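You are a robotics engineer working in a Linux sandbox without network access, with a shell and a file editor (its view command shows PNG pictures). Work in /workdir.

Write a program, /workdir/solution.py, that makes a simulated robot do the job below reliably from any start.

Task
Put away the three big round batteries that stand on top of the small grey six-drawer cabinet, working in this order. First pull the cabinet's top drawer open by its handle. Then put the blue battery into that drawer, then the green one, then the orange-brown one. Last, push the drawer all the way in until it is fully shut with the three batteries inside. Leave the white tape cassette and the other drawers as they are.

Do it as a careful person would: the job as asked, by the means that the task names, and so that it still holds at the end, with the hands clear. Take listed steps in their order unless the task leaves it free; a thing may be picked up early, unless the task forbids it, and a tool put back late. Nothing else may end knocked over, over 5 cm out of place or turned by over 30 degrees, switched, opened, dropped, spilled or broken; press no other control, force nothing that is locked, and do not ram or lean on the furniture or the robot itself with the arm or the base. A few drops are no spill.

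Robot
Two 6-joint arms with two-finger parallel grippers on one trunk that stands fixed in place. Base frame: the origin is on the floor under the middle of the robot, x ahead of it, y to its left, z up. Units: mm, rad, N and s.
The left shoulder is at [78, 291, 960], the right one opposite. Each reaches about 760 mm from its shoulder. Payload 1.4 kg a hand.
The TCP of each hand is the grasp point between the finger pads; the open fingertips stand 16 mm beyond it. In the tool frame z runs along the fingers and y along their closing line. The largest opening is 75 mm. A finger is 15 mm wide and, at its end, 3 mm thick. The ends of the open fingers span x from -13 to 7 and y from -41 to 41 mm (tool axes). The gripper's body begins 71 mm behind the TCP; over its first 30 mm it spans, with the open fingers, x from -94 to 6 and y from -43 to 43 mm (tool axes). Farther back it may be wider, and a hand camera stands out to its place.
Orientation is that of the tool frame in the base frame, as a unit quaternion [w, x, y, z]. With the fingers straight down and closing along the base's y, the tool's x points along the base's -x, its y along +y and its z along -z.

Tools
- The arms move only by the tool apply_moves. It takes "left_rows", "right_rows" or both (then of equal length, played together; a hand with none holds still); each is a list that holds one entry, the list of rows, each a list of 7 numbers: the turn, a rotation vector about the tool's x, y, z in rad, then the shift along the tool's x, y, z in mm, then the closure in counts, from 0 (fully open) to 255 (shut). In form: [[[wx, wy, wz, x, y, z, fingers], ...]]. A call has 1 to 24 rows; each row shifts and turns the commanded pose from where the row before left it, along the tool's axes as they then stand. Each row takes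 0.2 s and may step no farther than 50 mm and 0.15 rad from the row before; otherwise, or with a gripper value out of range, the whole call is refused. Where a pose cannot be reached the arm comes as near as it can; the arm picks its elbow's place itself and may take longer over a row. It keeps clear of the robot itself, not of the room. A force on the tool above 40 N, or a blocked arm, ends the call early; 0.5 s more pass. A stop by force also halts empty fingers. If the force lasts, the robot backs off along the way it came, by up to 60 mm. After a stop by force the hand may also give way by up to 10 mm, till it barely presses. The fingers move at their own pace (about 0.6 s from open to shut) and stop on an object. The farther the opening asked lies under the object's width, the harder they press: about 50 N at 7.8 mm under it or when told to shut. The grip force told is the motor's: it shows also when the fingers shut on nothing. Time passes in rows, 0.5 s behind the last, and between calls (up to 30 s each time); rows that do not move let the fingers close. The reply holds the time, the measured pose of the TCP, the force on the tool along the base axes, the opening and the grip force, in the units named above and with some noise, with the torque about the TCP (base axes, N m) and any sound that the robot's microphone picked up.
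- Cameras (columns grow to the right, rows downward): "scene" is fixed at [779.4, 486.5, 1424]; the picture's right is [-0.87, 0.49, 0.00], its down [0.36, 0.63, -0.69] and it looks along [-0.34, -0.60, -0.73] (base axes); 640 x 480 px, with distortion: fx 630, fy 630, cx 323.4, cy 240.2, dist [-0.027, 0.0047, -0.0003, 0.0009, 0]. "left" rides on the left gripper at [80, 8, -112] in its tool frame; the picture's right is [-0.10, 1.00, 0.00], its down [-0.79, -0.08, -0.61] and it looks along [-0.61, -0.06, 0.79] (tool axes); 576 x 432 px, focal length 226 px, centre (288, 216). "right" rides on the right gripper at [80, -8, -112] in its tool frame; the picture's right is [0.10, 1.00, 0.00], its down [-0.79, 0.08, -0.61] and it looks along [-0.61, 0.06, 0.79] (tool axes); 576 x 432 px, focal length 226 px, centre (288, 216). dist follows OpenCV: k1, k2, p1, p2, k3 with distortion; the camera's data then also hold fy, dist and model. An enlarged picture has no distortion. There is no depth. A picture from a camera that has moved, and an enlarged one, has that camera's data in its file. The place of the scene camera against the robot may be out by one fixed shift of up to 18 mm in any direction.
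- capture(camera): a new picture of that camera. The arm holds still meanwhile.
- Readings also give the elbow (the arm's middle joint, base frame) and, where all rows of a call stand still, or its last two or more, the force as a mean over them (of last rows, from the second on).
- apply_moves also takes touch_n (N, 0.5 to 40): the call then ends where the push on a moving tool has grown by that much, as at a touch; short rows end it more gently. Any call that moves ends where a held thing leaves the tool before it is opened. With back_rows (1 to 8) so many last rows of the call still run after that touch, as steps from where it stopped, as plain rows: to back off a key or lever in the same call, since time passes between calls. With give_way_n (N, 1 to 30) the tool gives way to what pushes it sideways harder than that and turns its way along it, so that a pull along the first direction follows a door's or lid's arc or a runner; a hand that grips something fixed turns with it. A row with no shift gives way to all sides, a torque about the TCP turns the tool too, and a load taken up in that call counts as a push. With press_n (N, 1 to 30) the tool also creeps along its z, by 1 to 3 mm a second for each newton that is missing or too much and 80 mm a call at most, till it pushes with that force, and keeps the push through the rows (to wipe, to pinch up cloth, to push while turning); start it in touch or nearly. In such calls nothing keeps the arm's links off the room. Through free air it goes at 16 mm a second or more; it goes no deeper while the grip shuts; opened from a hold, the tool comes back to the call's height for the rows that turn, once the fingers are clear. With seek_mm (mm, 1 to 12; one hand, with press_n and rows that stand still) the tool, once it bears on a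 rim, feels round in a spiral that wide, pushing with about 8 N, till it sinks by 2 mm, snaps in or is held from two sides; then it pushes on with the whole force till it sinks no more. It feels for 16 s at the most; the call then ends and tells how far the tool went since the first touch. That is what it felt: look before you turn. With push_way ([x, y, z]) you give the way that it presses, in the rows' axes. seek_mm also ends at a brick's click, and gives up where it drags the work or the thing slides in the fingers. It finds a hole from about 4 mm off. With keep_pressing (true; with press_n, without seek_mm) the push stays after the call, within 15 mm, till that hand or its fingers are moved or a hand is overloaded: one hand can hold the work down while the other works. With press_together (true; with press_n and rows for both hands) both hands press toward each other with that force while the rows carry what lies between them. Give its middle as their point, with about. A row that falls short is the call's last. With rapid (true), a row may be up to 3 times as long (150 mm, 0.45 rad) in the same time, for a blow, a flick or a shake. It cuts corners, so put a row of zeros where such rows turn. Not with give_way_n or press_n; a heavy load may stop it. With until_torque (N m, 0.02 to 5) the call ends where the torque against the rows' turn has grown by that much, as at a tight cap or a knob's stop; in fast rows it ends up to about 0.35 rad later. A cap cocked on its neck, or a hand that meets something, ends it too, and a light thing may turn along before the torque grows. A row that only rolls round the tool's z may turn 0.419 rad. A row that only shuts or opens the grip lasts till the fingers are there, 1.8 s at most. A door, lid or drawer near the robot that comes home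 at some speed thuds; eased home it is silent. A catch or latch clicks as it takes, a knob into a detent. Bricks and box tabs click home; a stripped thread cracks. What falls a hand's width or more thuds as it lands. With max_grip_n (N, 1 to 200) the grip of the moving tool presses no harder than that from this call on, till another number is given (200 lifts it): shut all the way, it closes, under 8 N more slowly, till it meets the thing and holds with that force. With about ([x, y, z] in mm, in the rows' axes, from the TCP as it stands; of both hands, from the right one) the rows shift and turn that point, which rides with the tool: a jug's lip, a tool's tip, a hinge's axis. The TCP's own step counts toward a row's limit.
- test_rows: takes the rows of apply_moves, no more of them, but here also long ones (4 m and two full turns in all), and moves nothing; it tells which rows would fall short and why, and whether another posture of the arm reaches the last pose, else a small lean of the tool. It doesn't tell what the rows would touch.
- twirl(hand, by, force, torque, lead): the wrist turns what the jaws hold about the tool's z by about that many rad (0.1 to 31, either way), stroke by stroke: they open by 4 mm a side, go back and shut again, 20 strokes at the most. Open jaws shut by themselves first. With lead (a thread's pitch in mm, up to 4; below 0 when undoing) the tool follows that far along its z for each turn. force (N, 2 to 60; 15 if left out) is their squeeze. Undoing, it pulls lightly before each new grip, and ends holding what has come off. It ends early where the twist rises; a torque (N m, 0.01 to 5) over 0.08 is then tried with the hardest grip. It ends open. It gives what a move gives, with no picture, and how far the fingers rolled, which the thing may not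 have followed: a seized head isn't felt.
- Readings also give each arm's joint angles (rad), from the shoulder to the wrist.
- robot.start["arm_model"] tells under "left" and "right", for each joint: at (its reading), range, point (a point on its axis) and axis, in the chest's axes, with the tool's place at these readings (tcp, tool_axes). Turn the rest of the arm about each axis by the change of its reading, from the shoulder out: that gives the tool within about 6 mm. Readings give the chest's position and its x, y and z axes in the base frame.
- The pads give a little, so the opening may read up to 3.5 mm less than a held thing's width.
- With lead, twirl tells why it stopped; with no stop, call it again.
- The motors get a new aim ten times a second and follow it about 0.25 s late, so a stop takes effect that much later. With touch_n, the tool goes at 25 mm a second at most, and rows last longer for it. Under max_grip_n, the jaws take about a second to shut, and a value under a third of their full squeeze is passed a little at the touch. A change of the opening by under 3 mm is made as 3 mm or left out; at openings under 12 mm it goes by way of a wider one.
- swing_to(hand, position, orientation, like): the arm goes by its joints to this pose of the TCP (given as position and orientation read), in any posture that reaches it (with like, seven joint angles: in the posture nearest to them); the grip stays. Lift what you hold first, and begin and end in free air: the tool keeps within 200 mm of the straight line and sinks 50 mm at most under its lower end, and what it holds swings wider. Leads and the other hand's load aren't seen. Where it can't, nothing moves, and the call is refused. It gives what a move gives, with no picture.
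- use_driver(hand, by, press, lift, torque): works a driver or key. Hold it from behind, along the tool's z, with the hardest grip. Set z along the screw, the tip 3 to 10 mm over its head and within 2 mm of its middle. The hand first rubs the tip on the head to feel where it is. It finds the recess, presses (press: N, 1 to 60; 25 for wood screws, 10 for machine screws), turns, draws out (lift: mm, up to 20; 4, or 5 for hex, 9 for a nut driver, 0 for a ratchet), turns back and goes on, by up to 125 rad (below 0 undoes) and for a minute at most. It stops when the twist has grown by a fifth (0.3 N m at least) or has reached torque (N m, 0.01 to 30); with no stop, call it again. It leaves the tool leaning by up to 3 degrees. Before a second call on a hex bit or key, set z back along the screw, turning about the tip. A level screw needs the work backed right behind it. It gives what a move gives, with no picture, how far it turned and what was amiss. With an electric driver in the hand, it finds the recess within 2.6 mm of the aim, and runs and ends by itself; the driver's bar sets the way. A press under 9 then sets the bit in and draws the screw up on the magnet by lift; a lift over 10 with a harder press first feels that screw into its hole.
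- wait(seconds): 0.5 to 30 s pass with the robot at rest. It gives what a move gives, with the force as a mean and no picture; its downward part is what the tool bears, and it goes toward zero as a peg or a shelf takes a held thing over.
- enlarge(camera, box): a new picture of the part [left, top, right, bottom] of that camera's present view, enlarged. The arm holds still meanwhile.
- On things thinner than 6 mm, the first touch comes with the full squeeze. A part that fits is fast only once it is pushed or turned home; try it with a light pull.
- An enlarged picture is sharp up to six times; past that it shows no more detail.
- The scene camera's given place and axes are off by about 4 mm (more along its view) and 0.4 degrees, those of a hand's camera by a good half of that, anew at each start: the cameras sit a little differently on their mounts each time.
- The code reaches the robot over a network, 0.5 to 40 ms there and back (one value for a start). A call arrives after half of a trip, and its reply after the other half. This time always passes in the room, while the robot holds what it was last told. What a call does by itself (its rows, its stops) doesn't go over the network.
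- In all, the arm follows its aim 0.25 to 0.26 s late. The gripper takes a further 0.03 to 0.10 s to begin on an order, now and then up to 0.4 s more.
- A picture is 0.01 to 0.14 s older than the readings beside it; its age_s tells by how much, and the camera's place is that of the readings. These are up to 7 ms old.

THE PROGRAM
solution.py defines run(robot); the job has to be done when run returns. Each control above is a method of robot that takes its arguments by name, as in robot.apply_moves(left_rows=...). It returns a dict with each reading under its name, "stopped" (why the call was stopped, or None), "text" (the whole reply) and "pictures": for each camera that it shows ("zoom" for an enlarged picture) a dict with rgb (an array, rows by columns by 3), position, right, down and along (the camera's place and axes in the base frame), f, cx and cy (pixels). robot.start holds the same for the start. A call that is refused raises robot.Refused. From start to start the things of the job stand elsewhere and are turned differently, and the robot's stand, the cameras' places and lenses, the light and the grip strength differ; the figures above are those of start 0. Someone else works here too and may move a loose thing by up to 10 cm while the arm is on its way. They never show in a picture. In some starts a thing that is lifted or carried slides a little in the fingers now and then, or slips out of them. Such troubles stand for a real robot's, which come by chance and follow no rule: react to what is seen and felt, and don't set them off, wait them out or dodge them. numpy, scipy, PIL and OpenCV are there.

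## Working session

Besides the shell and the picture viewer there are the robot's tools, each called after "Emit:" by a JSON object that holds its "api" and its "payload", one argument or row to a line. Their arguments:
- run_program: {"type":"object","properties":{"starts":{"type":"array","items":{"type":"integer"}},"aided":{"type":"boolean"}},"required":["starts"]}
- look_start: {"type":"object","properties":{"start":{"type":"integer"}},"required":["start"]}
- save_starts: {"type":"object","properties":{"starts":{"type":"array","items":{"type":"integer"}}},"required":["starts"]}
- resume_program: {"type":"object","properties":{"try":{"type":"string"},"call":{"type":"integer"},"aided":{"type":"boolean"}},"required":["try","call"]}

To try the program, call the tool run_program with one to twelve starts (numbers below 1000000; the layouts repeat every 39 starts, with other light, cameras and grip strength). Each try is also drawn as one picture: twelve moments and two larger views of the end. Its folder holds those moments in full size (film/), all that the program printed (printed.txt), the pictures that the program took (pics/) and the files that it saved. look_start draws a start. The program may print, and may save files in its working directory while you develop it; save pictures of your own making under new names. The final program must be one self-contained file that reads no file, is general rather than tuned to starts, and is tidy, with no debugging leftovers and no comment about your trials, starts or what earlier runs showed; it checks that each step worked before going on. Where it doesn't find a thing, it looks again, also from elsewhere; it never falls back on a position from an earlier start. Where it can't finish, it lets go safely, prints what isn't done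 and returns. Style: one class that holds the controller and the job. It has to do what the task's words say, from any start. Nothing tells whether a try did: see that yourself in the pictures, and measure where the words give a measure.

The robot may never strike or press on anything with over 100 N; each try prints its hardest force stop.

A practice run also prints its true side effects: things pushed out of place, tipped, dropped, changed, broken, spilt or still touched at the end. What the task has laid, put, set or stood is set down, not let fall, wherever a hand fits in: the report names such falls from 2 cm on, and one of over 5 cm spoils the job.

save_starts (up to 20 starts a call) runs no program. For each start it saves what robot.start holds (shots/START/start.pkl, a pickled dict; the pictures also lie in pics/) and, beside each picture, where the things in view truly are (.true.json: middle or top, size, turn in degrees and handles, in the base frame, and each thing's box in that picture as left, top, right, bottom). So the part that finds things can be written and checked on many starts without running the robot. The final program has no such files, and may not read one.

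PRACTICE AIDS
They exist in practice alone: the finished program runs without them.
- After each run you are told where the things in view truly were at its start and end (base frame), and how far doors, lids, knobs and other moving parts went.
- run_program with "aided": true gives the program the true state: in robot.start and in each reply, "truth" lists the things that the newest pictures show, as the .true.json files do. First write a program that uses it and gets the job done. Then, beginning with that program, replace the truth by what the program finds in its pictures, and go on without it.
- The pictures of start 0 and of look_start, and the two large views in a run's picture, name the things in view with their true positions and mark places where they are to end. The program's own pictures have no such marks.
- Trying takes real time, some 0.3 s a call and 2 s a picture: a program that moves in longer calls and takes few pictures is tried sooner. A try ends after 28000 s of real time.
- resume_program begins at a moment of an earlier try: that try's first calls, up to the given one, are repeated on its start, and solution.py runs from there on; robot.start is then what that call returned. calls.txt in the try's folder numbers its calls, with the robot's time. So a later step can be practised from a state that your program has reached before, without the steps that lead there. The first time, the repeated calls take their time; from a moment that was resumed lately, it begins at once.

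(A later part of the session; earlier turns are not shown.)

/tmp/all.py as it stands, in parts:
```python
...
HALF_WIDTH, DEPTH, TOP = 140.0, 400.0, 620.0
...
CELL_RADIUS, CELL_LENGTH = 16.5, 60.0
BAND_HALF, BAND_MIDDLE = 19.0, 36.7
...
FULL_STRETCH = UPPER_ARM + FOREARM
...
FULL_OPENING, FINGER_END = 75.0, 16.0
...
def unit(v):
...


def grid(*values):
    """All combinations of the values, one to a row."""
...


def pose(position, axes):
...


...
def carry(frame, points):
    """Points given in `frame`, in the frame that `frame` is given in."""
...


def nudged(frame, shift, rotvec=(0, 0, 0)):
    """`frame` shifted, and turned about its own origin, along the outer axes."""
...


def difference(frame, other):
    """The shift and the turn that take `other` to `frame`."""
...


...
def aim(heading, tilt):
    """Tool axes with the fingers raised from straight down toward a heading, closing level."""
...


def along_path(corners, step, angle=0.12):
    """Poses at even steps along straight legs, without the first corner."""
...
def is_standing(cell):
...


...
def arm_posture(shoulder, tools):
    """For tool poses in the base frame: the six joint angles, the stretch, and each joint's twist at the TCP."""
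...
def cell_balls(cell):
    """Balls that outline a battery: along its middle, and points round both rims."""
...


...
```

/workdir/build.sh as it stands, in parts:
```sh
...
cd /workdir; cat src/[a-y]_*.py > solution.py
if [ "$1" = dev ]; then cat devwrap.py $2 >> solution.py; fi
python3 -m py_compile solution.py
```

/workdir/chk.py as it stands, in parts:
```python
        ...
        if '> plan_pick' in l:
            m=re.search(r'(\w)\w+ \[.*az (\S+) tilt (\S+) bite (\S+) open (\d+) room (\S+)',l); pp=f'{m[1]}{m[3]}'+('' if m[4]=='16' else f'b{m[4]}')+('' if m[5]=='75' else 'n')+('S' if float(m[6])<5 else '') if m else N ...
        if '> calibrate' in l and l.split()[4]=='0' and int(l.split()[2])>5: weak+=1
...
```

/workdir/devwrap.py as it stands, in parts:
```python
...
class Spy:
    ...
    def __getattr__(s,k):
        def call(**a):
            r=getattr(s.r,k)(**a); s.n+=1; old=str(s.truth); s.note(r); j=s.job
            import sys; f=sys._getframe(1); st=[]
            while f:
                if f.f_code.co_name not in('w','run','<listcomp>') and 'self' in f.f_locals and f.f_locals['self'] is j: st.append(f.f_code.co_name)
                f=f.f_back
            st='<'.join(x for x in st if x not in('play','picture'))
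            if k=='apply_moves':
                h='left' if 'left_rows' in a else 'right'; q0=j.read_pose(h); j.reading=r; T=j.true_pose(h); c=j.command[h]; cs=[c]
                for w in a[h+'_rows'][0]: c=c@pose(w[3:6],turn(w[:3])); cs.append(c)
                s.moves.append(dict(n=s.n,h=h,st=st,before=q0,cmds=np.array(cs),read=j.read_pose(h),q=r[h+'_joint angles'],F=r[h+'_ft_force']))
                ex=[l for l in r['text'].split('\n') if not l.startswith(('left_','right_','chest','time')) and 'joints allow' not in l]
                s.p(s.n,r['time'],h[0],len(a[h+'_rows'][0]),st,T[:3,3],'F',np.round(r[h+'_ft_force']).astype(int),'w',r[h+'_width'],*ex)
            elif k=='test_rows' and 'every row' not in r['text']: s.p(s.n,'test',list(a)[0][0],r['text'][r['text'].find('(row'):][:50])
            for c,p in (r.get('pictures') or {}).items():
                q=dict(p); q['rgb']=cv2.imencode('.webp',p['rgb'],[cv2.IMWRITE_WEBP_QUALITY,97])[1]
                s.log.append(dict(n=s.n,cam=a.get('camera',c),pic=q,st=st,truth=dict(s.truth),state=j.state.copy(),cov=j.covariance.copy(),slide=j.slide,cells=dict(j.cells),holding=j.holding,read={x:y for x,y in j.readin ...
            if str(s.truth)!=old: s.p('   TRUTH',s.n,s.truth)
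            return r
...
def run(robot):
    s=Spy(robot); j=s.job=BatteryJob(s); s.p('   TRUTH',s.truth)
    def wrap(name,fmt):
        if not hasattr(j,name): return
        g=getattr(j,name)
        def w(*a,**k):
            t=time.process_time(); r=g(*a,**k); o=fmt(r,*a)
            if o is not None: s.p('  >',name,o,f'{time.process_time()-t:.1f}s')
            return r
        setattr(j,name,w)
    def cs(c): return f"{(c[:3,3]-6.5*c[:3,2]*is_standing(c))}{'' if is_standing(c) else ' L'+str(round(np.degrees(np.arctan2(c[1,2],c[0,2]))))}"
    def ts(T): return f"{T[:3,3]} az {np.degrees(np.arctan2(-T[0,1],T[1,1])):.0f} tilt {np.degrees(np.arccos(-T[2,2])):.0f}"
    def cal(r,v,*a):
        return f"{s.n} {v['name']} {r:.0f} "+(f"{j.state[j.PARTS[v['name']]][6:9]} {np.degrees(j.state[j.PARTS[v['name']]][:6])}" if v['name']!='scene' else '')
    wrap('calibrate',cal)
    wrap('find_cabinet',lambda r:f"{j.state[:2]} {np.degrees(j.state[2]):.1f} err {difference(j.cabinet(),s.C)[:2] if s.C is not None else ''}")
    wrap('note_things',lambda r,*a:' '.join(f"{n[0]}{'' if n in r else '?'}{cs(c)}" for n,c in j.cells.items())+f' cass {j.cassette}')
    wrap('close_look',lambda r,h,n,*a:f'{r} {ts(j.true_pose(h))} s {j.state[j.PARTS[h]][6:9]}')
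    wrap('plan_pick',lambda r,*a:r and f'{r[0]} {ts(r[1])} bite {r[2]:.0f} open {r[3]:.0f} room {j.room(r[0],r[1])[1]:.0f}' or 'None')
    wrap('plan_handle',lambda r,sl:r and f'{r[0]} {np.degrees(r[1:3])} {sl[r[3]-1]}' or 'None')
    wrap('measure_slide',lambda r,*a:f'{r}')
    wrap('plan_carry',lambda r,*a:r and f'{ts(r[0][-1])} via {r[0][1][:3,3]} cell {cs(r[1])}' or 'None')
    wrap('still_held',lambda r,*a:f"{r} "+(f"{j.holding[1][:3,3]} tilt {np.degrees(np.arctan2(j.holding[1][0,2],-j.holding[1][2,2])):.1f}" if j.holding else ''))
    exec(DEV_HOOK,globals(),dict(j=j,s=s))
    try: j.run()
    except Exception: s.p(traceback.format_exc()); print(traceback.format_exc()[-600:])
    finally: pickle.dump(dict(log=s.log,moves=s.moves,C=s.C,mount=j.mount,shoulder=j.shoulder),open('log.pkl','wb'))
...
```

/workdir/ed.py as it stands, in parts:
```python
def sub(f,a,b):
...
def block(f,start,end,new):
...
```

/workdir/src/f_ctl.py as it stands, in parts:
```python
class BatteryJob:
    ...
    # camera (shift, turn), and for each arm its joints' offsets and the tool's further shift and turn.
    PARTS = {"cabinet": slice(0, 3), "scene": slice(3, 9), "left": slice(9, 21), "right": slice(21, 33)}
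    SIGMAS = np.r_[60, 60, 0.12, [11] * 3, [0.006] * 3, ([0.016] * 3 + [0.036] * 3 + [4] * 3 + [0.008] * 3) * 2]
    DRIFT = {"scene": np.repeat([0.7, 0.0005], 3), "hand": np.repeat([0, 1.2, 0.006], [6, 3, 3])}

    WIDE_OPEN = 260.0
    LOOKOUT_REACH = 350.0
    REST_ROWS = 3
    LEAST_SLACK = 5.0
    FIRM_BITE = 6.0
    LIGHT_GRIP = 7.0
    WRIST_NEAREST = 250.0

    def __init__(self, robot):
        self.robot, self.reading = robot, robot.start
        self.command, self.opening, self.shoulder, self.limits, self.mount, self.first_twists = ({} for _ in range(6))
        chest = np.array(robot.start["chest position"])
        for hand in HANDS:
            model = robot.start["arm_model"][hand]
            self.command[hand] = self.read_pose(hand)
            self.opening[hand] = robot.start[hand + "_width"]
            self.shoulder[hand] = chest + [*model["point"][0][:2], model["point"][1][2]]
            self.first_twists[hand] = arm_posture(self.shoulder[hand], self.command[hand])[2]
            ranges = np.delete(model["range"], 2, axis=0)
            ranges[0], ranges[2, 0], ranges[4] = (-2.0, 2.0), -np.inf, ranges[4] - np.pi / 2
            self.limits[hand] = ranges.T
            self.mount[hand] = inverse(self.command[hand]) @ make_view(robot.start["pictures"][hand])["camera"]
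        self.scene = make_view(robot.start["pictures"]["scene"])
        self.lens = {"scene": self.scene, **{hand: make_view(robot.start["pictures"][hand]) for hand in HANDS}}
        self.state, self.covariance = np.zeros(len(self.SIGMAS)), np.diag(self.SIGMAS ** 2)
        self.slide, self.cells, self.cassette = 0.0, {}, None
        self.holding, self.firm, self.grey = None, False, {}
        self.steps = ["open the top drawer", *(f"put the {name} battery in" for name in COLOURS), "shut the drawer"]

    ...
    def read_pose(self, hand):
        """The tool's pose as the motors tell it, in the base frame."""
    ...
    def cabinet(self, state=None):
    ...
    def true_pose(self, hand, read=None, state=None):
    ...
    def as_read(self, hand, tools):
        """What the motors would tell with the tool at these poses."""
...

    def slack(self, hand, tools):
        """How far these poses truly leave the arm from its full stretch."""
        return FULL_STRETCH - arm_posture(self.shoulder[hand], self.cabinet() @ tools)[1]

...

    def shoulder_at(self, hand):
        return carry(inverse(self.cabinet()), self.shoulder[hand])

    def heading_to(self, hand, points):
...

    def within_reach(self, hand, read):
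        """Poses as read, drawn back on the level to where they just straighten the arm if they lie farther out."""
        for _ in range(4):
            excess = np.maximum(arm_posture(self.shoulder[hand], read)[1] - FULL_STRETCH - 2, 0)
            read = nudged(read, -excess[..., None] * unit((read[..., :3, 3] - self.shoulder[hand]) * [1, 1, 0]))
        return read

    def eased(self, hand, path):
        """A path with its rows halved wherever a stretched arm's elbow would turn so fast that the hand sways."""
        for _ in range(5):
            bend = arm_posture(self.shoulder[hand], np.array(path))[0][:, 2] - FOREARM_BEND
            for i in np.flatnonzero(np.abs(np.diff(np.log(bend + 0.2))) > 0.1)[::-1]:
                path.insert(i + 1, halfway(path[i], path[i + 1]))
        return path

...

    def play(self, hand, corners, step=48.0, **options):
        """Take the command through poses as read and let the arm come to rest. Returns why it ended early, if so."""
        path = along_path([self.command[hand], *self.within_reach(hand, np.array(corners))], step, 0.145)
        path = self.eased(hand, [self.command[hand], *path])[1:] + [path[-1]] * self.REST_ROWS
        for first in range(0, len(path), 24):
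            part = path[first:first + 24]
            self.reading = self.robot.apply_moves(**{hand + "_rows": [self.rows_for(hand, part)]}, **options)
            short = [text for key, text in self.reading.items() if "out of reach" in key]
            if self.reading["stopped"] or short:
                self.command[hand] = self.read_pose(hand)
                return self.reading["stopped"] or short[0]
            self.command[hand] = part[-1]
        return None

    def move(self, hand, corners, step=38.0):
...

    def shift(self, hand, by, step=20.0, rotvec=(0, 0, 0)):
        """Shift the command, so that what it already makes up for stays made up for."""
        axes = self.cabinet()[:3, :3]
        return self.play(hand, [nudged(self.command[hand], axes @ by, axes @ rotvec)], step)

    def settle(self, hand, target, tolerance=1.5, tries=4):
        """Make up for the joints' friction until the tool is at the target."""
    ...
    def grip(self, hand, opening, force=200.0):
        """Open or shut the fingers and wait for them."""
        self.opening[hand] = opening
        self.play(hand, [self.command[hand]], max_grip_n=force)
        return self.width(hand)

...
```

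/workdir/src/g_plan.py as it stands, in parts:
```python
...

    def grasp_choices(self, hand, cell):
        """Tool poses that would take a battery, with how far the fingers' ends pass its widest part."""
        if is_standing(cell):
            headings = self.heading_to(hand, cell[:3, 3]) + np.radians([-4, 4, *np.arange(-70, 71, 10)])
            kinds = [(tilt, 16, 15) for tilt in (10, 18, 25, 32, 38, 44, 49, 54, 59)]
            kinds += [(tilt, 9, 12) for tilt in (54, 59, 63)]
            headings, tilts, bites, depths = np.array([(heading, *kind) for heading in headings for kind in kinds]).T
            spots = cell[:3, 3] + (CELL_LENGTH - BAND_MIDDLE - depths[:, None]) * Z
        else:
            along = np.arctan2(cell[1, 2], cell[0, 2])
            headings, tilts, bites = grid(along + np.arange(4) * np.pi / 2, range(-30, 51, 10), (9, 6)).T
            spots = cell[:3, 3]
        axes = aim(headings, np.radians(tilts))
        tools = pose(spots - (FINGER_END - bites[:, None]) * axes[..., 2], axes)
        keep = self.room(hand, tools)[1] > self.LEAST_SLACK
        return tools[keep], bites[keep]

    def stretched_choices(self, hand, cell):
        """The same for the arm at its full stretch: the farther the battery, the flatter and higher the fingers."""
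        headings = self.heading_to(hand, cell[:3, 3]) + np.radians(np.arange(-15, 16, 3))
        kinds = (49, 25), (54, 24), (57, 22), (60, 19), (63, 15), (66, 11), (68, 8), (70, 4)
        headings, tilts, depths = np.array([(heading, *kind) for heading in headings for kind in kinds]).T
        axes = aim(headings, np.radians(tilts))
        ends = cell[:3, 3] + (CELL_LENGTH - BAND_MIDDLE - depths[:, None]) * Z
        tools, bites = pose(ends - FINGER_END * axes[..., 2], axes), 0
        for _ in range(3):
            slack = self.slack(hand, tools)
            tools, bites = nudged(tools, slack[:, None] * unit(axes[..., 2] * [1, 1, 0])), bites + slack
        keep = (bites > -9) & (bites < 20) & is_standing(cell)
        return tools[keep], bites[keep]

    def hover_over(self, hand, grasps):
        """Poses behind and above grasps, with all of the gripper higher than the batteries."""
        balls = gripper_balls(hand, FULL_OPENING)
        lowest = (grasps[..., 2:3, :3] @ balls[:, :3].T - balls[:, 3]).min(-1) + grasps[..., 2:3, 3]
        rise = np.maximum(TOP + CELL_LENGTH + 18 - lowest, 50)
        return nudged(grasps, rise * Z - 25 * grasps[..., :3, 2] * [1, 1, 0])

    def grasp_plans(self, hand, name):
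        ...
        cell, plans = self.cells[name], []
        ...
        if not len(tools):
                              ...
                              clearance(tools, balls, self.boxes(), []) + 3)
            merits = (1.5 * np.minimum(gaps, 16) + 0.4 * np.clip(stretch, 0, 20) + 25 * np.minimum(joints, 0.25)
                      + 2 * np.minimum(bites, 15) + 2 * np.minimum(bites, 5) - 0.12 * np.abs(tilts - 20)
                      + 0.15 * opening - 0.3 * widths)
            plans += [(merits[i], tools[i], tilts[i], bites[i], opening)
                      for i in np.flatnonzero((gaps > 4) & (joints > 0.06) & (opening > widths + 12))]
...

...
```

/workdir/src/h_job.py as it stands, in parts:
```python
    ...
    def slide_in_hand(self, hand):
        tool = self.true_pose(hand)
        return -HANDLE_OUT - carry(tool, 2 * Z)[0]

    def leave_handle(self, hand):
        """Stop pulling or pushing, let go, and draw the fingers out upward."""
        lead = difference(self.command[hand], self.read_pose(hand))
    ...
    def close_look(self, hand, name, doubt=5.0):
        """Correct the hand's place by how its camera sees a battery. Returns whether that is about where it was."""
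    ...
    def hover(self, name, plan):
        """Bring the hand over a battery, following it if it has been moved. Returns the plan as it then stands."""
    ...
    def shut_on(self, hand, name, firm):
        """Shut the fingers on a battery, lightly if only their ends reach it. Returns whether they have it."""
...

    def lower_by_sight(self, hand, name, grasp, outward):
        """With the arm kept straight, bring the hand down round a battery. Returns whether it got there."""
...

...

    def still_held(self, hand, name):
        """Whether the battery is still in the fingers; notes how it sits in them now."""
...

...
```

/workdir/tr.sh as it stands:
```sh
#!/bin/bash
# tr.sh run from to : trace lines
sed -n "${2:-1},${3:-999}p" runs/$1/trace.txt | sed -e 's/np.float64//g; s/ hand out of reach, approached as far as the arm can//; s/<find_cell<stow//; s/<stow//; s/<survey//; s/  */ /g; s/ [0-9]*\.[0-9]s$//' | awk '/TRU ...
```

```bash
cd /workdir; for r in runs/01[0-6]* runs/022*; do grep -E "grip<(shut_on|pick|grasp|take_cell)" $r/trace.txt | awk -v r=${r#runs/} '{for(i=1;i<=NF;i++) if($i=="w" && $(i+1)<40) printf "%s:%s:%s ", r,$1,$(i+1)}'; done | fold -w 200; echo; W=150 ./tr.sh 022_start16 | grep -vE "calibrate|park|travel" | sed -n '62,140p'
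```

```text
010_start1:45:0.0 010_start32:46:32.4 010_start32:74:31.6 010_start32:106:31.2 011_start18:62:31.4 011_start18:95:30.4 011_start18:127:31.7 011_start28:66:30.4 011_start28:96:31.4 011_start28:130:30.4
 011_start29:66:32.3 011_start29:96:30.2 011_start29:130:32.5 011_start38:53:32.2 011_start38:84:32.2 011_start38:117:31.9 011_start6:65:32.5 011_start6:99:30.0 011_start6:130:32.0 012_start10:75:30.4
 012_start10:111:0.0 012_start10:137:0.0 012_start10:156:0.0 012_start10:176:29.8 012_start10:207:30.4 012_start11:59:31.7 012_start11:91:31.3 012_start12:50:30.9 012_start12:84:30.8 012_start12:117:3
2.0 012_start15:61:32.2 012_start15:94:31.9 012_start15:127:31.1 012_start26:52:31.2 012_start26:86:32.5 012_start26:126:32.0 012_start4:52:32.3 012_start4:83:32.0 012_start4:117:30.4 012_start5:62:30
.4 012_start5:95:32.5 012_start5:127:30.4 012_start7:57:32.2 012_start7:90:31.6 012_start7:124:30.2 012_start8:58:30.7 012_start8:90:32.3 012_start8:121:30.5 012_start8:151:31.5 012_start9:52:31.8 012
_start9:83:31.5 012_start9:128:30.2 016_start1:59:27.7 016_start1:80:32.5 016_start1:115:31.7 016_start1:148:30.4 016_start10:75:31.4 016_start10:109:0.0 016_start11:62:32.0 016_start11:95:30.1 016_st
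art11:137:22.1 016_start11:163:23.0 016_start11:187:23.0 016_start15:53:30.6 016_start15:85:31.9 016_start15:115:30.8 016_start16:65:30.7 016_start16:107:30.7 016_start16:135:30.6 016_start16:172:30.4
 016_start16:199:26.1 016_start16:227:22.1 022_start1:63:30.7 022_start1:97:30.4 022_start1:128:32.1 022_start1:161:30.9 022_start11:57:32.2 022_start11:91:30.4 022_start11:250:0.0 022_start16:62:30.7
 022_start16:135:30.7 022_start16:170:30.2 022_start16:210:31.4 022_start16:234:32.6 022_start16:266:32.3 
 TRUTH 76 {'slide': 216.9, 'cells': [(-44, 47, 546, 1), (253, 4, 650, 0), (240, 73, 650, 0)]}
77 85.5 r 4 grip<set_down<put [-42.5 44.7 559.6] F [0 0 0] w 53.8
 TRUTH 77 {'slide': 216.9, 'cells': [(-44, 47, 545, 0), (253, 4, 650, 0), (240, 73, 650, 0)]}
 > note_things b[-45.3 46.7 546.2] g[250.4 3.2 650.1] o[238.9 74.3 650.2] cass [333.7 0.1 640. ]
 > note_things b[-45.2 46.8 546.3] g[251.4 2.9 650.1] o[238.8 72.3 650.1] cass [333.7 0.1 640. ]
 > plan_pick right [243.2 1.5 681.4] az 10 tilt 70 bite 7 open 75 room 0
89 100.8 r 4 move<hover<pick [217.7 -3.5 752.3] F [-7 -2 2] w 74.7
 > note_things b[-45.9 45.3 546.2] g[255.2 4.6 650.7] o[242.1 72.9 651.1] cass [333.3 0.6 640. ]
 > close_look True [219.7 -4.3 750.7] az 10 tilt 69 s [ 2.3 -6.5 4.5]
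 > plan_pick right [243.1 2.4 682. ] az 10 tilt 70 bite 3 open 75 room 0
93 103.7 r 7 move<pick_stretched<pick [228.8 0.4 709.7] F [-3 0 1] w 74.7
94 108.2 r 20 shift<pick_stretched<pick [250. 3.5 685.3] F [-1 0 -3] w 74.7
 > close_look True [246. 3.1 687.5] az 10 tilt 68 s [-1.8 -6.9 6.7]
96 109.9 r 5 shift<lower_by_sight<pick_stretched<pick [251.3 3.9 700.3] F [-1 0 1] w 74.7
 > close_look True [250.6 4.3 699.6] az 10 tilt 69 s [-2.5 -6.5 6. ]
98 111.9 r 7 shift<lower_by_sight<pick_stretched<pick [248.2 3.2 691.7] F [-3 0 2] w 74.7
 > close_look True [249.6 4.1 691.7] az 10 tilt 70 s [-1.1 -5.6 6.1]
100 113.7 r 6 shift<lower_by_sight<pick_stretched<pick [248.5 4. 684.6] F [-4 -1 2] w 74.7
 > close_look True [247.9 3.8 685.5] az 10 tilt 70 s [-1.7 -5.9 7. ]
102 115.1 r 4 shift<lower_by_sight<pick_stretched<pick [248.7 3.2 685.4] F [-1 -1 2] w 74.7
 > close_look True [247.6 3.9 685.8] az 10 tilt 71 s [-2.8 -5.2 7.3]
104 116.8 r 5 shift<lower_by_sight<pick_stretched<pick [245.2 3. 679. ] F [-1 1 3] w 74.7
 > close_look True [244.7 2.9 679.3] az 10 tilt 70 s [-3.3 -5.3 7.6]
106 118.2 r 4 shift<lower_by_sight<pick_stretched<pick [244.7 2.8 677.8] F [-1 1 0] w 74.7
 > close_look True [244.5 2.7 677.4] az 10 tilt 70 s [-3.5 -5.4 7.2]
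108 119.7 r 4 shift<lower_by_sight<pick_stretched<pick [239. 1.6 665.3] F [-2 0 -2] w 74.7
 > close_look True [245.5 3.3 676.6] az 10 tilt 69 s [ 3. -3.7 18.4]
110 121.3 r 5 shift<lower_by_sight<pick_stretched<pick [258.6 5.5 710.1] F [-6 0 4] w 74.7
 > close_look False [258.6 5.5 710.1] az 10 tilt 72 s [ 3. -3.7 18.4]
112 123.3 r 7 shift<pick_stretched<pick [256.5 4.5 708. ] F [0 0 0] w 74.7
113 124.9 r 5 shift<pick_stretched<pick [260.7 4.8 721.8] F [ 0 1 -1] w 74.7
114 130.0 r 23 shift<pick_stretched<pick [226.4 -1.6 714.1] F [ 8 2 -6] w 74.7
 > note_things b[-45.2 47. 546.3] g[250.7 2.7 650.1] o[239.2 74.5 650.2] cass [333.7 0.1 640. ]
 > plan_pick right [243.1 1.4 681.4] az 10 tilt 70 bite 7 open 75 room 0
123 144.0 r 4 move<hover<pick [218.3 -4.2 750.3] F [-7 -1 3] w 74.7
 > note_things b[-45.9 45.3 546.2] g[255.4 4.3 650.7] o[242. 72.6 651.2] cass [333.4 0.6 640. ]
 > close_look True [220.5 -4.4 749.6] az 10 tilt 69 s [ 2.4 -5.9 4.5]
 > plan_pick right [243.1 2.1 682. ] az 10 tilt 70 bite 3 open 75 room 0
127 147.0 r 7 move<pick_stretched<pick [227.3 -1.7 709.5] F [-6 -1 3] w 74.7
128 151.9 r 22 shift<pick_stretched<pick [258.3 4. 709.6] F [-7 -2 2] w 74.7
 > close_look True [256.2 3.5 710.7] az 10 tilt 70 s [ 0.3 -6.4 5.7]
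130 153.9 r 7 shift<lower_by_sight<pick_stretched<pick [252.7 3.8 694.4] F [-1 -1 2] w 74.7
 > close_look True [250.2 2.4 695.2] az 10 tilt 70 s [-2.1 -7.8 6.5]
132 155.8 r 6 shift<lower_by_sight<pick_stretched<pick [245.4 2. 681.7] F [1 0 0] w 74.7
 > close_look True [245.9 1.7 682.2] az 10 tilt 69 s [-1.6 -8.1 7.1]
134 157.4 r 4 grip<shut_on<pick_stretched<pick [245.9 1.8 682.1] F [0 0 0] w 44.6
135 159.7 r 4 grip<shut_on<pick_stretched<pick [245.9 1.9 682.1] F [-1 -1 0] w 30.7
136 161.7 r 7 shift<pick_stretched<pick [245.8 1.5 686.6] F [ 3 0 -4] w 30.7
 TRUTH 136 {'slide': 216.9, 'cells': [(-44, 47, 545, 0), (250, 4, 651, 2), (240, 73, 650, 0)]}
137 163.2 r 5 shift<pick_stretched<pick [243.7 1.2 684.3] F [-1 0 -2] w 30.7
 TRUTH 137 {'slide': 216.9, 'cells': [(-44, 47, 545, 0), (249, 4, 651, 3), (240, 73, 650, 0)]}
138 164.7 r 5 shift<pick_stretched<pick [241.9 0.9 685.9] F [ 7 1 -6] w 30.7
 TRUTH 138 {'slide': 216.9, 'cells': [(-44, 47, 545, 0), (248, 4, 651, 3), (240, 73, 650, 0)]}
139 166.3 r 5 shift<pick_stretched<pick [241.8 0.5 689.4] F [ 6 1 -6] w 30.7
 TRUTH 139 {'slide': 216.9, 'cells': [(-44, 47, 545, 0), (248, 4, 654, 4), (240, 73, 650, 0)]}
140 171.4 r 23 shift<pick_stretched<pick [215.8 -3.6 701.7] F [ 8 0 -6] w 30.7
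 TRUTH 140 {'slide': 216.9, 'cells': [(-44, 47, 545, 0), (225, 0, 666, 4), (240, 73, 650, 0)]}
141 172.7 r 4 move<put [206.6 -3.5 684.9] F [ 9 0 -7] w 30.7
 TRUTH 141 {'slide': 216.9, 'cells': [(-44, 47, 545, 0), (211, -3, 652, 6), (240, 73, 650, 0)]}
 > still_held True [19.5 1.4 16.2] tilt -67.2
 > plan_carry [ 34. -95.5 681. ] az -47 tilt 67 via [120.3 -49.5 704.7] cell [ 40. -100. 650.2]
144 176.6 r 16 move<put [ 21.7 -94.1 694.3] F [ 3 0 -5] w 30.7
 TRUTH 144 {'slide': 216.9, 'cells': [(-44, 47, 545, 0), (26, -106, 664, 2), (240, 73, 650, 0)]}
 > still_held True [19.4 1.5 16.4] tilt -67.0
147 178.4 r 5 move<set_down<put [ 26.3 -92.4 685.9] F [-3 0 1] w 30.7
 TRUTH 147 {'slide': 216.9, 'cells': [(-44, 47, 545, 0), (34, -99, 654, 3), (240, 73, 650, 0)]}
148 179.8 r 4 settle<set_down<put [ 33.5 -94.4 688.9] F [-2 -1 1] w 30.7
 TRUTH 148 {'slide': 216.9, 'cells': [(-44, 47, 545, 0), (41, -101, 657, 3), (240, 73, 650, 0)]}
149 181.3 r 5 shift<set_down<put [ 33.1 -95.8 682.2] F [-3 0 2] w 30.7
 TRUTH 149 {'slide': 216.9, 'cells': [(-44, 47, 545, 0), (41, -102, 651, 3), (240, 73, 650, 0)]}
150 182.6 r 4 shift<set_down<put [ 37.6 -95. 681.7] F [-2 0 3] w 30.7
 TRUTH 150 {'slide': 216.9, 'cells': [(-44, 47, 545, 0), (46, -102, 651, 3), (240, 73, 650, 0)]}
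151 184.2 r 4 grip<set_down<put [ 38.8 -94.5 682. ] F [-2 -1 3] w 53.8
 TRUTH 151 {'slide': 216.9, 'cells': [(-44, 47, 545, 0), (46, -101, 650, 0), (240, 73, 650, 0)]}
 > note_things b[-45.6 47.2 546.3] g[ 44.4 -101.5 650. ] o[238.7 72. 650.1] cass [333.7 0. 640. ]
 > plan_pick right [ 44.4 -101.5 664.8] az -1 tilt 18 bite 16 open 75 room 52
160 196.1 r 5 move<hover<pick [ 33.9 -101.4 716.8] F [-6 -1 2] w 74.9
 > note_things b[-46.6 45.8 546.1] g[ 44.6 -100.6 649.5] o?[238.7 72. 650.1] cass [333.4 0.6 640. ]
 > close_look True [ 34.4 -102.1 716.2] az -1 tilt 18 s [-0.2 -7.4 6. ]grep: runs/013_start10/trace.txt: No such file or directory
grep: runs/014_start10/trace.txt: No such file or directory
grep: runs/015_start10/trace.txt: No such file or directory
```

```bash
cd /workdir
python3 m2.py 022_start10 blue 52 54 56 73 75 94
```

```text
(no output)
```

View /workdir/v/m2.png

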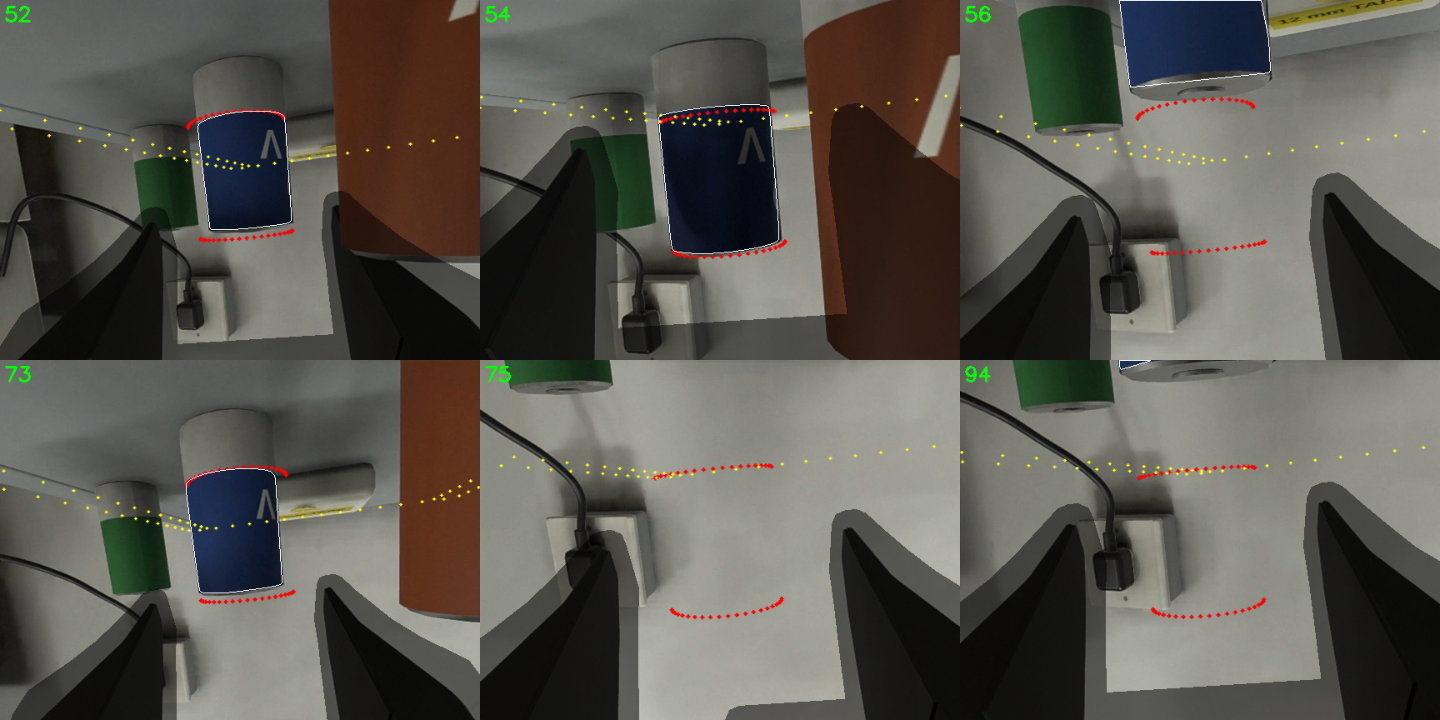

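```bash
cd /workdir; cat ed.py; python3 - <<'E'
from ed import *
block('f_ctl.py','    def slack(self','    def shoulder_at','''    def stretch_limit(self, hand, tools):
        """How near its full stretch the arm stays steady round these poses (mm): how much farther out
        than they it can go, and the margin that is left there, as read and in truth."""
        read, true = (FULL_STRETCH - arm_posture(self.shoulder[hand], poses)[1]
                      for poses in (self.as_read(hand, tools), self.cabinet() @ tools))
        least = np.maximum(np.abs(read - true + 2.5) / 2, self.STEADY_MARGIN)
        left = least * (1 - (read - true) / (2 * least + 1.3)) ** 2
        return true - left, least, left

    def room(self, hand, tools):
        """How far these poses leave the joints from their ends (rad) and the arm from its reach (mm)."""
        angles = arm_posture(self.shoulder[hand], self.as_read(hand, tools))[0]
        low, high = self.limits[hand]
        return np.minimum(angles - low, high - angles).min(-1), self.stretch_limit(hand, tools)[0]

''')
block('f_ctl.py','    def within_reach','    def eased','''    def within_reach(self, hand, read, margin):
        """Poses as read, drawn back on the level as far as it takes to leave that margin from full stretch."""
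        for _ in range(4):
            excess = np.maximum(arm_posture(self.shoulder[hand], read)[1] - FULL_STRETCH + margin, 0)
            read = nudged(read, -excess[..., None] * unit((read[..., :3, 3] - self.shoulder[hand]) * [1, 1, 0]))
        return read

''')
sub('f_ctl.py','def play(self, hand, corners, step=48.0, **options):','def play(self, hand, corners, step=48.0, margin=STEADY_MARGIN, **options):')
sub('f_ctl.py','''        path = along_path([self.command[hand], *self.within_reach(hand, np.array(corners))], step, 0.145)
''','''        corners = self.within_reach(hand, np.array(corners), margin) if len(corners) else [self.command[hand]]
        path = along_path([self.command[hand], *corners], step, 0.145)
''')
sub('f_ctl.py','step=20.0, rotvec=(0, 0, 0)):','step=20.0, rotvec=(0, 0, 0), margin=STEADY_MARGIN):')
sub('f_ctl.py','axes @ by, axes @ rotvec)], step)','axes @ by, axes @ rotvec)], step, margin)')
sub('f_ctl.py','self.play(hand, [self.command[hand]], max_grip_n=force)','self.play(hand, [], max_grip_n=force)')
sub('f_ctl.py','    LEAST_SLACK = 5.0\n','    STEADY_MARGIN = 2.3\n    LEAST_SLACK = 4.0\n')
sub('f_ctl.py','self.holding, self.firm, self.grey = None, False, {}','self.holding, self.firm, self.grey, self.misses = None, False, {}, []')

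block('g_plan.py','    def grasp_choices','    def hover_over','''    def grasp_choices(self, hand, cell):
        """Tool poses that would take a battery, with how far the fingers' ends pass its widest part."""
        if is_standing(cell):
            headings = self.heading_to(hand, cell[:3, 3]) + np.radians([-4, 4, *np.arange(-70, 71, 10)])
            kinds = [(tilt, 16, 15) for tilt in (10, 18, 25, 32, 38, 44, 49, 54, 59)]
            kinds += [(tilt, 10, 12) for tilt in (54, 59, 63)]
            headings, tilts, bites, depths = np.array([(heading, *kind) for heading in headings for kind in kinds]).T
            spots = cell[:3, 3] + (CELL_LENGTH - BAND_MIDDLE - depths[:, None]) * Z
        else:
            along = np.arctan2(cell[1, 2], cell[0, 2])
            headings, tilts, bites = grid(along + np.arange(4) * np.pi / 2, range(-30, 51, 10), (9, 6)).T
            spots = cell[:3, 3]
        axes = aim(headings, np.radians(tilts))
        tools = pose(spots - (FINGER_END - bites[:, None]) * axes[..., 2], axes)
        keep = self.room(hand, tools)[1] > self.LEAST_SLACK
        return tools[keep], bites[keep]

    def stretched_choices(self, hand, cell):
        """The same for the arm at the end of its reach: the farther the battery, the flatter and higher the fingers."""
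        headings = self.heading_to(hand, cell[:3, 3]) + np.radians(np.arange(-15, 16, 3))
        kinds = (49, 25), (54, 24), (57, 22), (60, 19), (63, 15), (66, 11), (68, 8), (70, 4)
        headings, tilts, depths = np.array([(heading, *kind) for heading in headings for kind in kinds]).T
        axes = aim(headings, np.radians(tilts))
        ends = cell[:3, 3] + (CELL_LENGTH - BAND_MIDDLE - depths[:, None]) * Z
        tools, bites = pose(ends - FINGER_END * axes[..., 2], axes), 0
        for _ in range(3):
            spare, _, left = self.stretch_limit(hand, tools)
            tools, bites = nudged(tools, spare[:, None] * unit(axes[..., 2] * [1, 1, 0])), bites + spare
        keep = (bites + left > -9) & (bites < 18) & is_standing(cell)
        return tools[keep], bites[keep]

''')
sub('g_plan.py','''            merits = (1.5 * np.minimum(gaps, 16) + 0.4 * np.clip(stretch, 0, 20) + 25 * np.minimum(joints, 0.25)
                      + 2 * np.minimum(bites, 15) + 2 * np.minimum(bites, 5) - 0.12 * np.abs(tilts - 20)
                      + 0.15 * opening - 0.3 * widths)
''','''            merits = (1.5 * np.minimum(gaps, 16) + 25 * np.minimum(joints, 0.25) - 0.12 * np.abs(tilts - 20)
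                      + np.interp(stretch, [1, self.LEAST_SLACK, 20], [0, 6, 12])
                      + np.interp(bites, [-30, 0, 10, 15], [-120, 0, 32, 38])
                      + np.interp(tools[:, 2, 3] - cell[2, 3], [12, 26], [0, -12]) + 0.15 * opening - 0.3 * widths)
''')

block('h_job.py','    def lower_by_sight','    def still_held','''    def lower_by_sight(self, hand, name, grasp, margin, outward):
        """With the arm kept stretched, bring the hand down round a battery. Returns whether it got there.

        A quite straight arm comes to rest high or low by chance, so it is aimed high and stirred till it rests low."""
        calibration, before = self.state.copy(), np.inf
        for attempt in range(18):
            if margin < 0:
                self.reading = self.robot.wait(seconds=1.5)
            self.state = calibration.copy()
            if not self.close_look(hand, name, 12):
                return False
            miss = difference(grasp, self.true_pose(hand))
            aside, height = miss[:3] @ grasp[:3, 1], -miss[2]
            if abs(aside) < 2 + 0.15 * attempt and -10 < height < 1.5:
                return True
            rise = -min(0.8 * height + 3 * (abs(height - before) < 0.7), 12) if height > 1.5 else 12 * (height < -10)
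            if margin < 0:
                lowest = grasp[2, 3] + 18 - attempt - self.true_pose(hand, self.command[hand], calibration)[2, 3]
                rise = max(rise, lowest) if lowest < -2 else 5
            by, before = aside * grasp[:3, 1] + rise * Z + 15 * outward, height
            self.shift(hand, by, 4, 0.6 * miss[3:] * (height > 6), margin)
        return False

    def pick_stretched(self, hand, name, grasp, bite):
        """Take a battery at the end of the arm's reach, where the readings are poor, and draw it back."""
        calibration, outward = self.state.copy(), unit((grasp[:3, 3] - self.shoulder_at(hand)) * [1, 1, 0])
        _, margin, left = self.stretch_limit(hand, grasp)
        if left > 6 and bite < 3 * self.misses.count((name, hand)) - 7:
            margin = -1.5
        self.move(hand, [self.hover_over(hand, grasp), nudged(grasp, 28 * Z - 10 * outward)], 15)
        self.shift(hand, 60 * outward, margin=margin)
        if self.lower_by_sight(hand, name, grasp, margin, outward):
            bite += difference(self.true_pose(hand), grasp)[:3] @ outward
            self.shut_on(hand, name, bite > self.FIRM_BITE + 3)
        lead = difference(self.command[hand], self.read_pose(hand))[2]
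        self.shift(hand, max(30 - lead, 8) * Z + 25 * outward, 5, margin=margin)
        self.shift(hand, 8 * Z - 28 * outward, 8)
        self.state = calibration

    def pick(self, name, plan):
        plan = self.hover(name, plan)
        if plan is None:
            return
        hand, grasp, bite, self.opening[hand] = plan
        if self.room(hand, grasp)[1] < self.LEAST_SLACK:
            self.pick_stretched(hand, name, grasp, bite)
        else:
            self.move(hand, [self.hover_over(hand, grasp), nudged(grasp, 6 * Z)], 15)
            if self.close_look(hand, name):
                self.settle(hand, grasp)
                self.shut_on(hand, name, True)
        if not self.holding:
            self.misses.append((name, hand))

''')
sub('h_job.py','''        tool = self.true_pose(hand)
        low = carry(tool, cell_balls(held)[:, :3])[:, 2].min() - TOP
        lifted = nudged(tool, max(rises[0] - low, 0) * Z)
        self.move(hand, [lifted], 7)
''','''        for _ in range(3):
            low = carry(self.true_pose(hand), cell_balls(held)[:, :3])[:, 2].min() - TOP
            if low < rises[0] - 8:
                self.shift(hand, (rises[0] + 8 - low) * Z, 7)
''')
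s=open('devwrap.py').read()
s=s.replace("room {j.room(r[0],r[1])[1]:.0f}'","room {j.room(r[0],r[1])[1]:.0f} lim {np.array(j.stretch_limit(r[0],r[1])[1:])}'")
s=s.replace("if not l.startswith(('left_','right_','chest','time'))","if not l.startswith(('left_','right_','chest','time','stops so far'))")
open('devwrap.py','w').write(s)
s=open('chk.py').read().replace("float(m[6])<5","float(m[6])<3.5"); open('chk.py','w').write(s)
E
grep -n "\.slack(" src/*; ./build.sh dev
```

```text
def sub(f,a,b):
    f='src/'+f if not f.startswith(('src','dev','/')) else f
    s=open(f).read(); assert s.count(a)==1,(f,s.count(a),a); open(f,'w').write(s.replace(a,b))
def block(f,start,end,new):
    f='src/'+f; s=open(f).read(); a=s.index(start); b=s.index(end,a+1) if end else len(s); open(f,'w').write(s[:a]+new+s[b:])
```

Emit:
{"api": "run_program", "payload": {
  "starts": [10,11,1,16],
  "aided": true
}}

```text
start 10: the program ran to its end; ended at 222 s after 177 calls; force stops 0; side effects: none; picture: runs/027_start10/film.png
truly, at the start (base frame, mm): top manuals cabinet drawer middle [698.0, 30.0, 537.0], slid to 0.0 (shut 0.0, open 315.0); d cell middle [705.0, 6.0, 650.0], turned 174.0 degrees; d cell middle [758.0, -67.0, 650.0], turned 51.0 degrees; d cell middle [634.0, 66.0, 650.0], turned -134.0 degrees; dehumidifier power button middle [612.0, -415.0, 920.0], slid to -0.0 (shut 0.0, open 4.0)
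truly, at the end (base frame, mm): top manuals cabinet drawer middle [453.0, 30.0, 537.0], slid to 245.0 (shut 0.0, open 315.0); d cell middle [705.0, 6.0, 650.0], turned 174.0 degrees; top manuals cabinet drawer inside top [526.0, 30.0, 516.0], turned -90.0 degrees; d cell middle [758.0, -67.0, 650.0], turned 51.0 degrees; d cell middle [634.0, 66.0, 650.0], turned -134.0 degrees; new label tape cassette middle [808.0, 30.0, 630.0], turned 90.0 degrees; second manuals cabinet drawer middle [698.0, 30.0, 441.0], slid to 0.0 (shut 0.0, open 315.0); dehumidifier power button middle [612.0, -415.0, 920.0], slid to -0.0 (shut 0.0, open 4.0); dehumidifier cord middle [881.0, -250.0, 684.0]; dehumidifier plug middle [956.0, -180.0, 800.0], turned -90.0 degrees; third manuals cabinet drawer middle [698.0, 30.0, 345.0], slid to 0.0 (shut 0.0, open 315.0); humidity dial middle [605.0, -620.0, 912.0], turned to 70.0 degrees (shut 0.0, open 140.0); fourth manuals cabinet drawer middle [698.0, 30.0, 249.0], slid to 0.0 (shut 0.0, open 315.0)
truly, parts that move: top manuals cabinet drawer slides from 0 (shut) to 315 (open) mm: 0 at the start, 0 to 245 on the way, 245 at the end; dehumidifier power button slides from 0 (shut) to 4 (open) mm: -0 at the start, -0 to -0 on the way, -0 at the end; furnace burner door turns from 0 (shut) to 100 (open) degrees: 0 at the start, 0 to 0 on the way, 0 at the end; second manuals cabinet drawer slides from 0 (shut) to 315 (open) mm: 0 at the start, 0 to 0 on the way, 0 at the end; third manuals cabinet drawer slides from 0 (shut) to 315 (open) mm: 0 at the start, 0 to 0 on the way, 0 at the end; fourth manuals cabinet drawer slides from 0 (shut) to 315 (open) mm: 0 at the start, 0 to 0 on the way, 0 at the end; fifth manuals cabinet drawer slides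 from 0 (shut) to 315 (open) mm: 0 at the start, 0 to 0 on the way, 0 at the end; furnace service switch turns from 0 (shut) to 50 (open) degrees: 50 at the start, 50 to 50 on the way, 50 at the end
The drawer is 245 mm open.
Stopped, because the blue battery could not be put away. Not done: put the blue battery in; put the green battery in; put the orange-brown battery in; shut the drawer.

start 11: the program ran to its end; ended at 700 s after 499 calls; force stops 0; side effects: none; picture: runs/027_start11/film.png
truly, at the start (base frame, mm): top manuals cabinet drawer middle [648.0, -70.0, 537.0], slid to 0.0 (shut 0.0, open 315.0); d cell middle [666.0, -43.0, 650.0], turned -78.0 degrees; d cell middle [637.0, 41.0, 650.0], turned -146.0 degrees; d cell middle [751.0, -75.0, 650.0], turned -161.0 degrees; dehumidifier power button middle [562.0, -515.0, 920.0], slid to -0.0 (shut 0.0, open 4.0)
truly, at the end (base frame, mm): top manuals cabinet drawer middle [416.0, -70.0, 537.0], slid to 231.8 (shut 0.0, open 315.0); d cell middle [483.0, -23.0, 545.0], turned -77.0 degrees; top manuals cabinet drawer inside top [489.0, -70.0, 516.0], turned -90.0 degrees; d cell middle [451.0, -116.0, 545.0], turned -162.0 degrees; d cell middle [751.0, -75.0, 650.0], turned -161.0 degrees; new label tape cassette middle [876.0, -70.0, 630.0], turned 90.0 degrees; dehumidifier plug middle [906.0, -280.0, 800.0], turned -90.0 degrees; dehumidifier cord middle [831.0, -350.0, 684.0]; second manuals cabinet drawer middle [648.0, -70.0, 441.0], slid to 0.0 (shut 0.0, open 315.0); furnace burner door middle [248.0, 543.0, 1160.0], turned to 0.0 degrees (shut 0.0, open 100.0); third manuals cabinet drawer middle [648.0, -70.0, 345.0], slid to 0.0 (shut 0.0, open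 315.0)
truly, parts that move: top manuals cabinet drawer slides from 0 (shut) to 315 (open) mm: 0 at the start, 0 to 231.9 on the way, 231.8 at the end; dehumidifier power button slides from 0 (shut) to 4 (open) mm: -0 at the start, -0 to -0 on the way, -0 at the end; furnace burner door turns from 0 (shut) to 100 (open) degrees: 0 at the start, 0 to 0 on the way, 0 at the end; second manuals cabinet drawer slides from 0 (shut) to 315 (open) mm: 0 at the start, 0 to 0 on the way, 0 at the end; third manuals cabinet drawer slides from 0 (shut) to 315 (open) mm: 0 at the start, 0 to 0 on the way, 0 at the end; fourth manuals cabinet drawer slides from 0 (shut) to 315 (open) mm: 0 at the start, 0 to 0 on the way, 0 at the end; fifth manuals cabinet drawer slides from 0 (shut) to 315 (open) mm: 0 at the start, 0 to 0 on the way, 0 at the end; furnace service switch turns from 0 (shut) to 50 (open) degrees: 50 at the start, 50 to 50 on the way, 50 at the end
The drawer is 231 mm open.
The blue battery is in the drawer.
The green battery is in the drawer.
Stopped, because the orange-brown battery could not be put away. Not done: put the orange-brown battery in; shut the drawer.

start 1: the program ran to its end; ended at 250 s after 198 calls; force stops 0; side effects: none; picture: runs/027_start1/film.png
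truly, at the start (base frame, mm): top manuals cabinet drawer middle [698.0, -70.0, 537.0], slid to 0.0 (shut 0.0, open 315.0); d cell middle [789.0, -197.0, 650.0], turned 92.0 degrees; d cell middle [621.0, -68.0, 650.0], turned 101.0 degrees; d cell middle [632.0, 19.0, 650.0], turned 133.0 degrees; dehumidifier power button middle [612.0, -515.0, 920.0], slid to -0.0 (shut 0.0, open 4.0)
truly, at the end (base frame, mm): top manuals cabinet drawer middle [698.0, -70.0, 537.0], slid to 0.0 (shut 0.0, open 315.0); d cell middle [788.0, -95.0, 545.0], turned 86.0 degrees; d cell middle [712.0, -87.0, 545.0], turned 78.0 degrees; dehumidifier power button middle [612.0, -515.0, 920.0], slid to -0.0 (shut 0.0, open 4.0); furnace service switch middle [475.0, 498.0, 780.0], turned to 50.0 degrees (shut 0.0, open 50.0); furnace burner door middle [298.0, 543.0, 1160.0], turned to 0.0 degrees (shut 0.0, open 100.0)
truly, parts that move: top manuals cabinet drawer slides from 0 (shut) to 315 (open) mm: 0 at the start, 0 to 239.4 on the way, 0 at the end; dehumidifier power button slides from 0 (shut) to 4 (open) mm: -0 at the start, -0 to -0 on the way, -0 at the end; furnace burner door turns from 0 (shut) to 100 (open) degrees: 0 at the start, 0 to 0 on the way, 0 at the end; second manuals cabinet drawer slides from 0 (shut) to 315 (open) mm: 0 at the start, 0 to 0 on the way, 0 at the end; third manuals cabinet drawer slides from 0 (shut) to 315 (open) mm: 0 at the start, 0 to 0 on the way, 0 at the end; fourth manuals cabinet drawer slides from 0 (shut) to 315 (open) mm: 0 at the start, 0 to 0 on the way, 0 at the end; fifth manuals cabinet drawer slides from 0 (shut) to 315 (open) mm: 0 at the start, 0 to 0 on the way, 0 at the end; furnace service switch turns from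 0 (shut) to 50 (open) degrees: 50 at the start, 50 to 50 on the way, 50 at the end
The drawer is 239 mm open.
The blue battery is in the drawer.
The green battery is in the drawer.
The orange-brown battery is in the drawer.
The drawer is shut.

start 16: the program ran to its end; ended at 338 s after 274 calls; force stops 0; side effects: none; picture: runs/027_start16/film.png
truly, at the start (base frame, mm): top manuals cabinet drawer middle [648.0, -170.0, 537.0], slid to 0.0 (shut 0.0, open 315.0); d cell middle [716.0, -147.0, 650.0], turned 177.0 degrees; d cell middle [783.0, -166.0, 650.0], turned 167.0 degrees; d cell middle [770.0, -97.0, 650.0], turned 155.0 degrees; furnace service switch middle [425.0, 398.0, 780.0], turned to 50.0 degrees (shut 0.0, open 50.0)
truly, at the end (base frame, mm): top manuals cabinet drawer middle [648.0, -170.0, 537.0], slid to 0.0 (shut 0.0, open 315.0); d cell middle [626.0, -141.0, 545.0], turned 137.0 degrees; dehumidifier power button middle [562.0, -615.0, 920.0], slid to -0.0 (shut 0.0, open 4.0); furnace service switch middle [425.0, 398.0, 780.0], turned to 50.0 degrees (shut 0.0, open 50.0); furnace burner door middle [248.0, 443.0, 1160.0], turned to 0.0 degrees (shut 0.0, open 100.0)
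truly, parts that move: top manuals cabinet drawer slides from 0 (shut) to 315 (open) mm: 0 at the start, 0 to 216.3 on the way, 0 at the end; furnace service switch turns from 0 (shut) to 50 (open) degrees: 50 at the start, 50 to 50 on the way, 50 at the end; furnace burner door turns from 0 (shut) to 100 (open) degrees: 0 at the start, 0 to 0 on the way, 0 at the end; second manuals cabinet drawer slides from 0 (shut) to 315 (open) mm: 0 at the start, 0 to 0 on the way, 0 at the end; third manuals cabinet drawer slides from 0 (shut) to 315 (open) mm: 0 at the start, 0 to 0 on the way, 0 at the end; fourth manuals cabinet drawer slides from 0 (shut) to 315 (open) mm: 0 at the start, 0 to 0 on the way, 0 at the end; fifth manuals cabinet drawer slides from 0 (shut) to 315 (open) mm: 0 at the start, 0 to 0 on the way, 0 at the end; dehumidifier power button slides from 0 (shut) to 4 (open) mm: -0 at the start, -0 to -0 on the way, -0 at the end
The drawer is 216 mm open.
The blue battery is in the drawer.
The green battery is in the drawer.
Trying again, because the right arm was stopped: stopped in row 7 (right hand): the held thing left the tool; the commanded pose is now the measured one.
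The orange-brown battery is in the drawer.
The drawer is shut.
```

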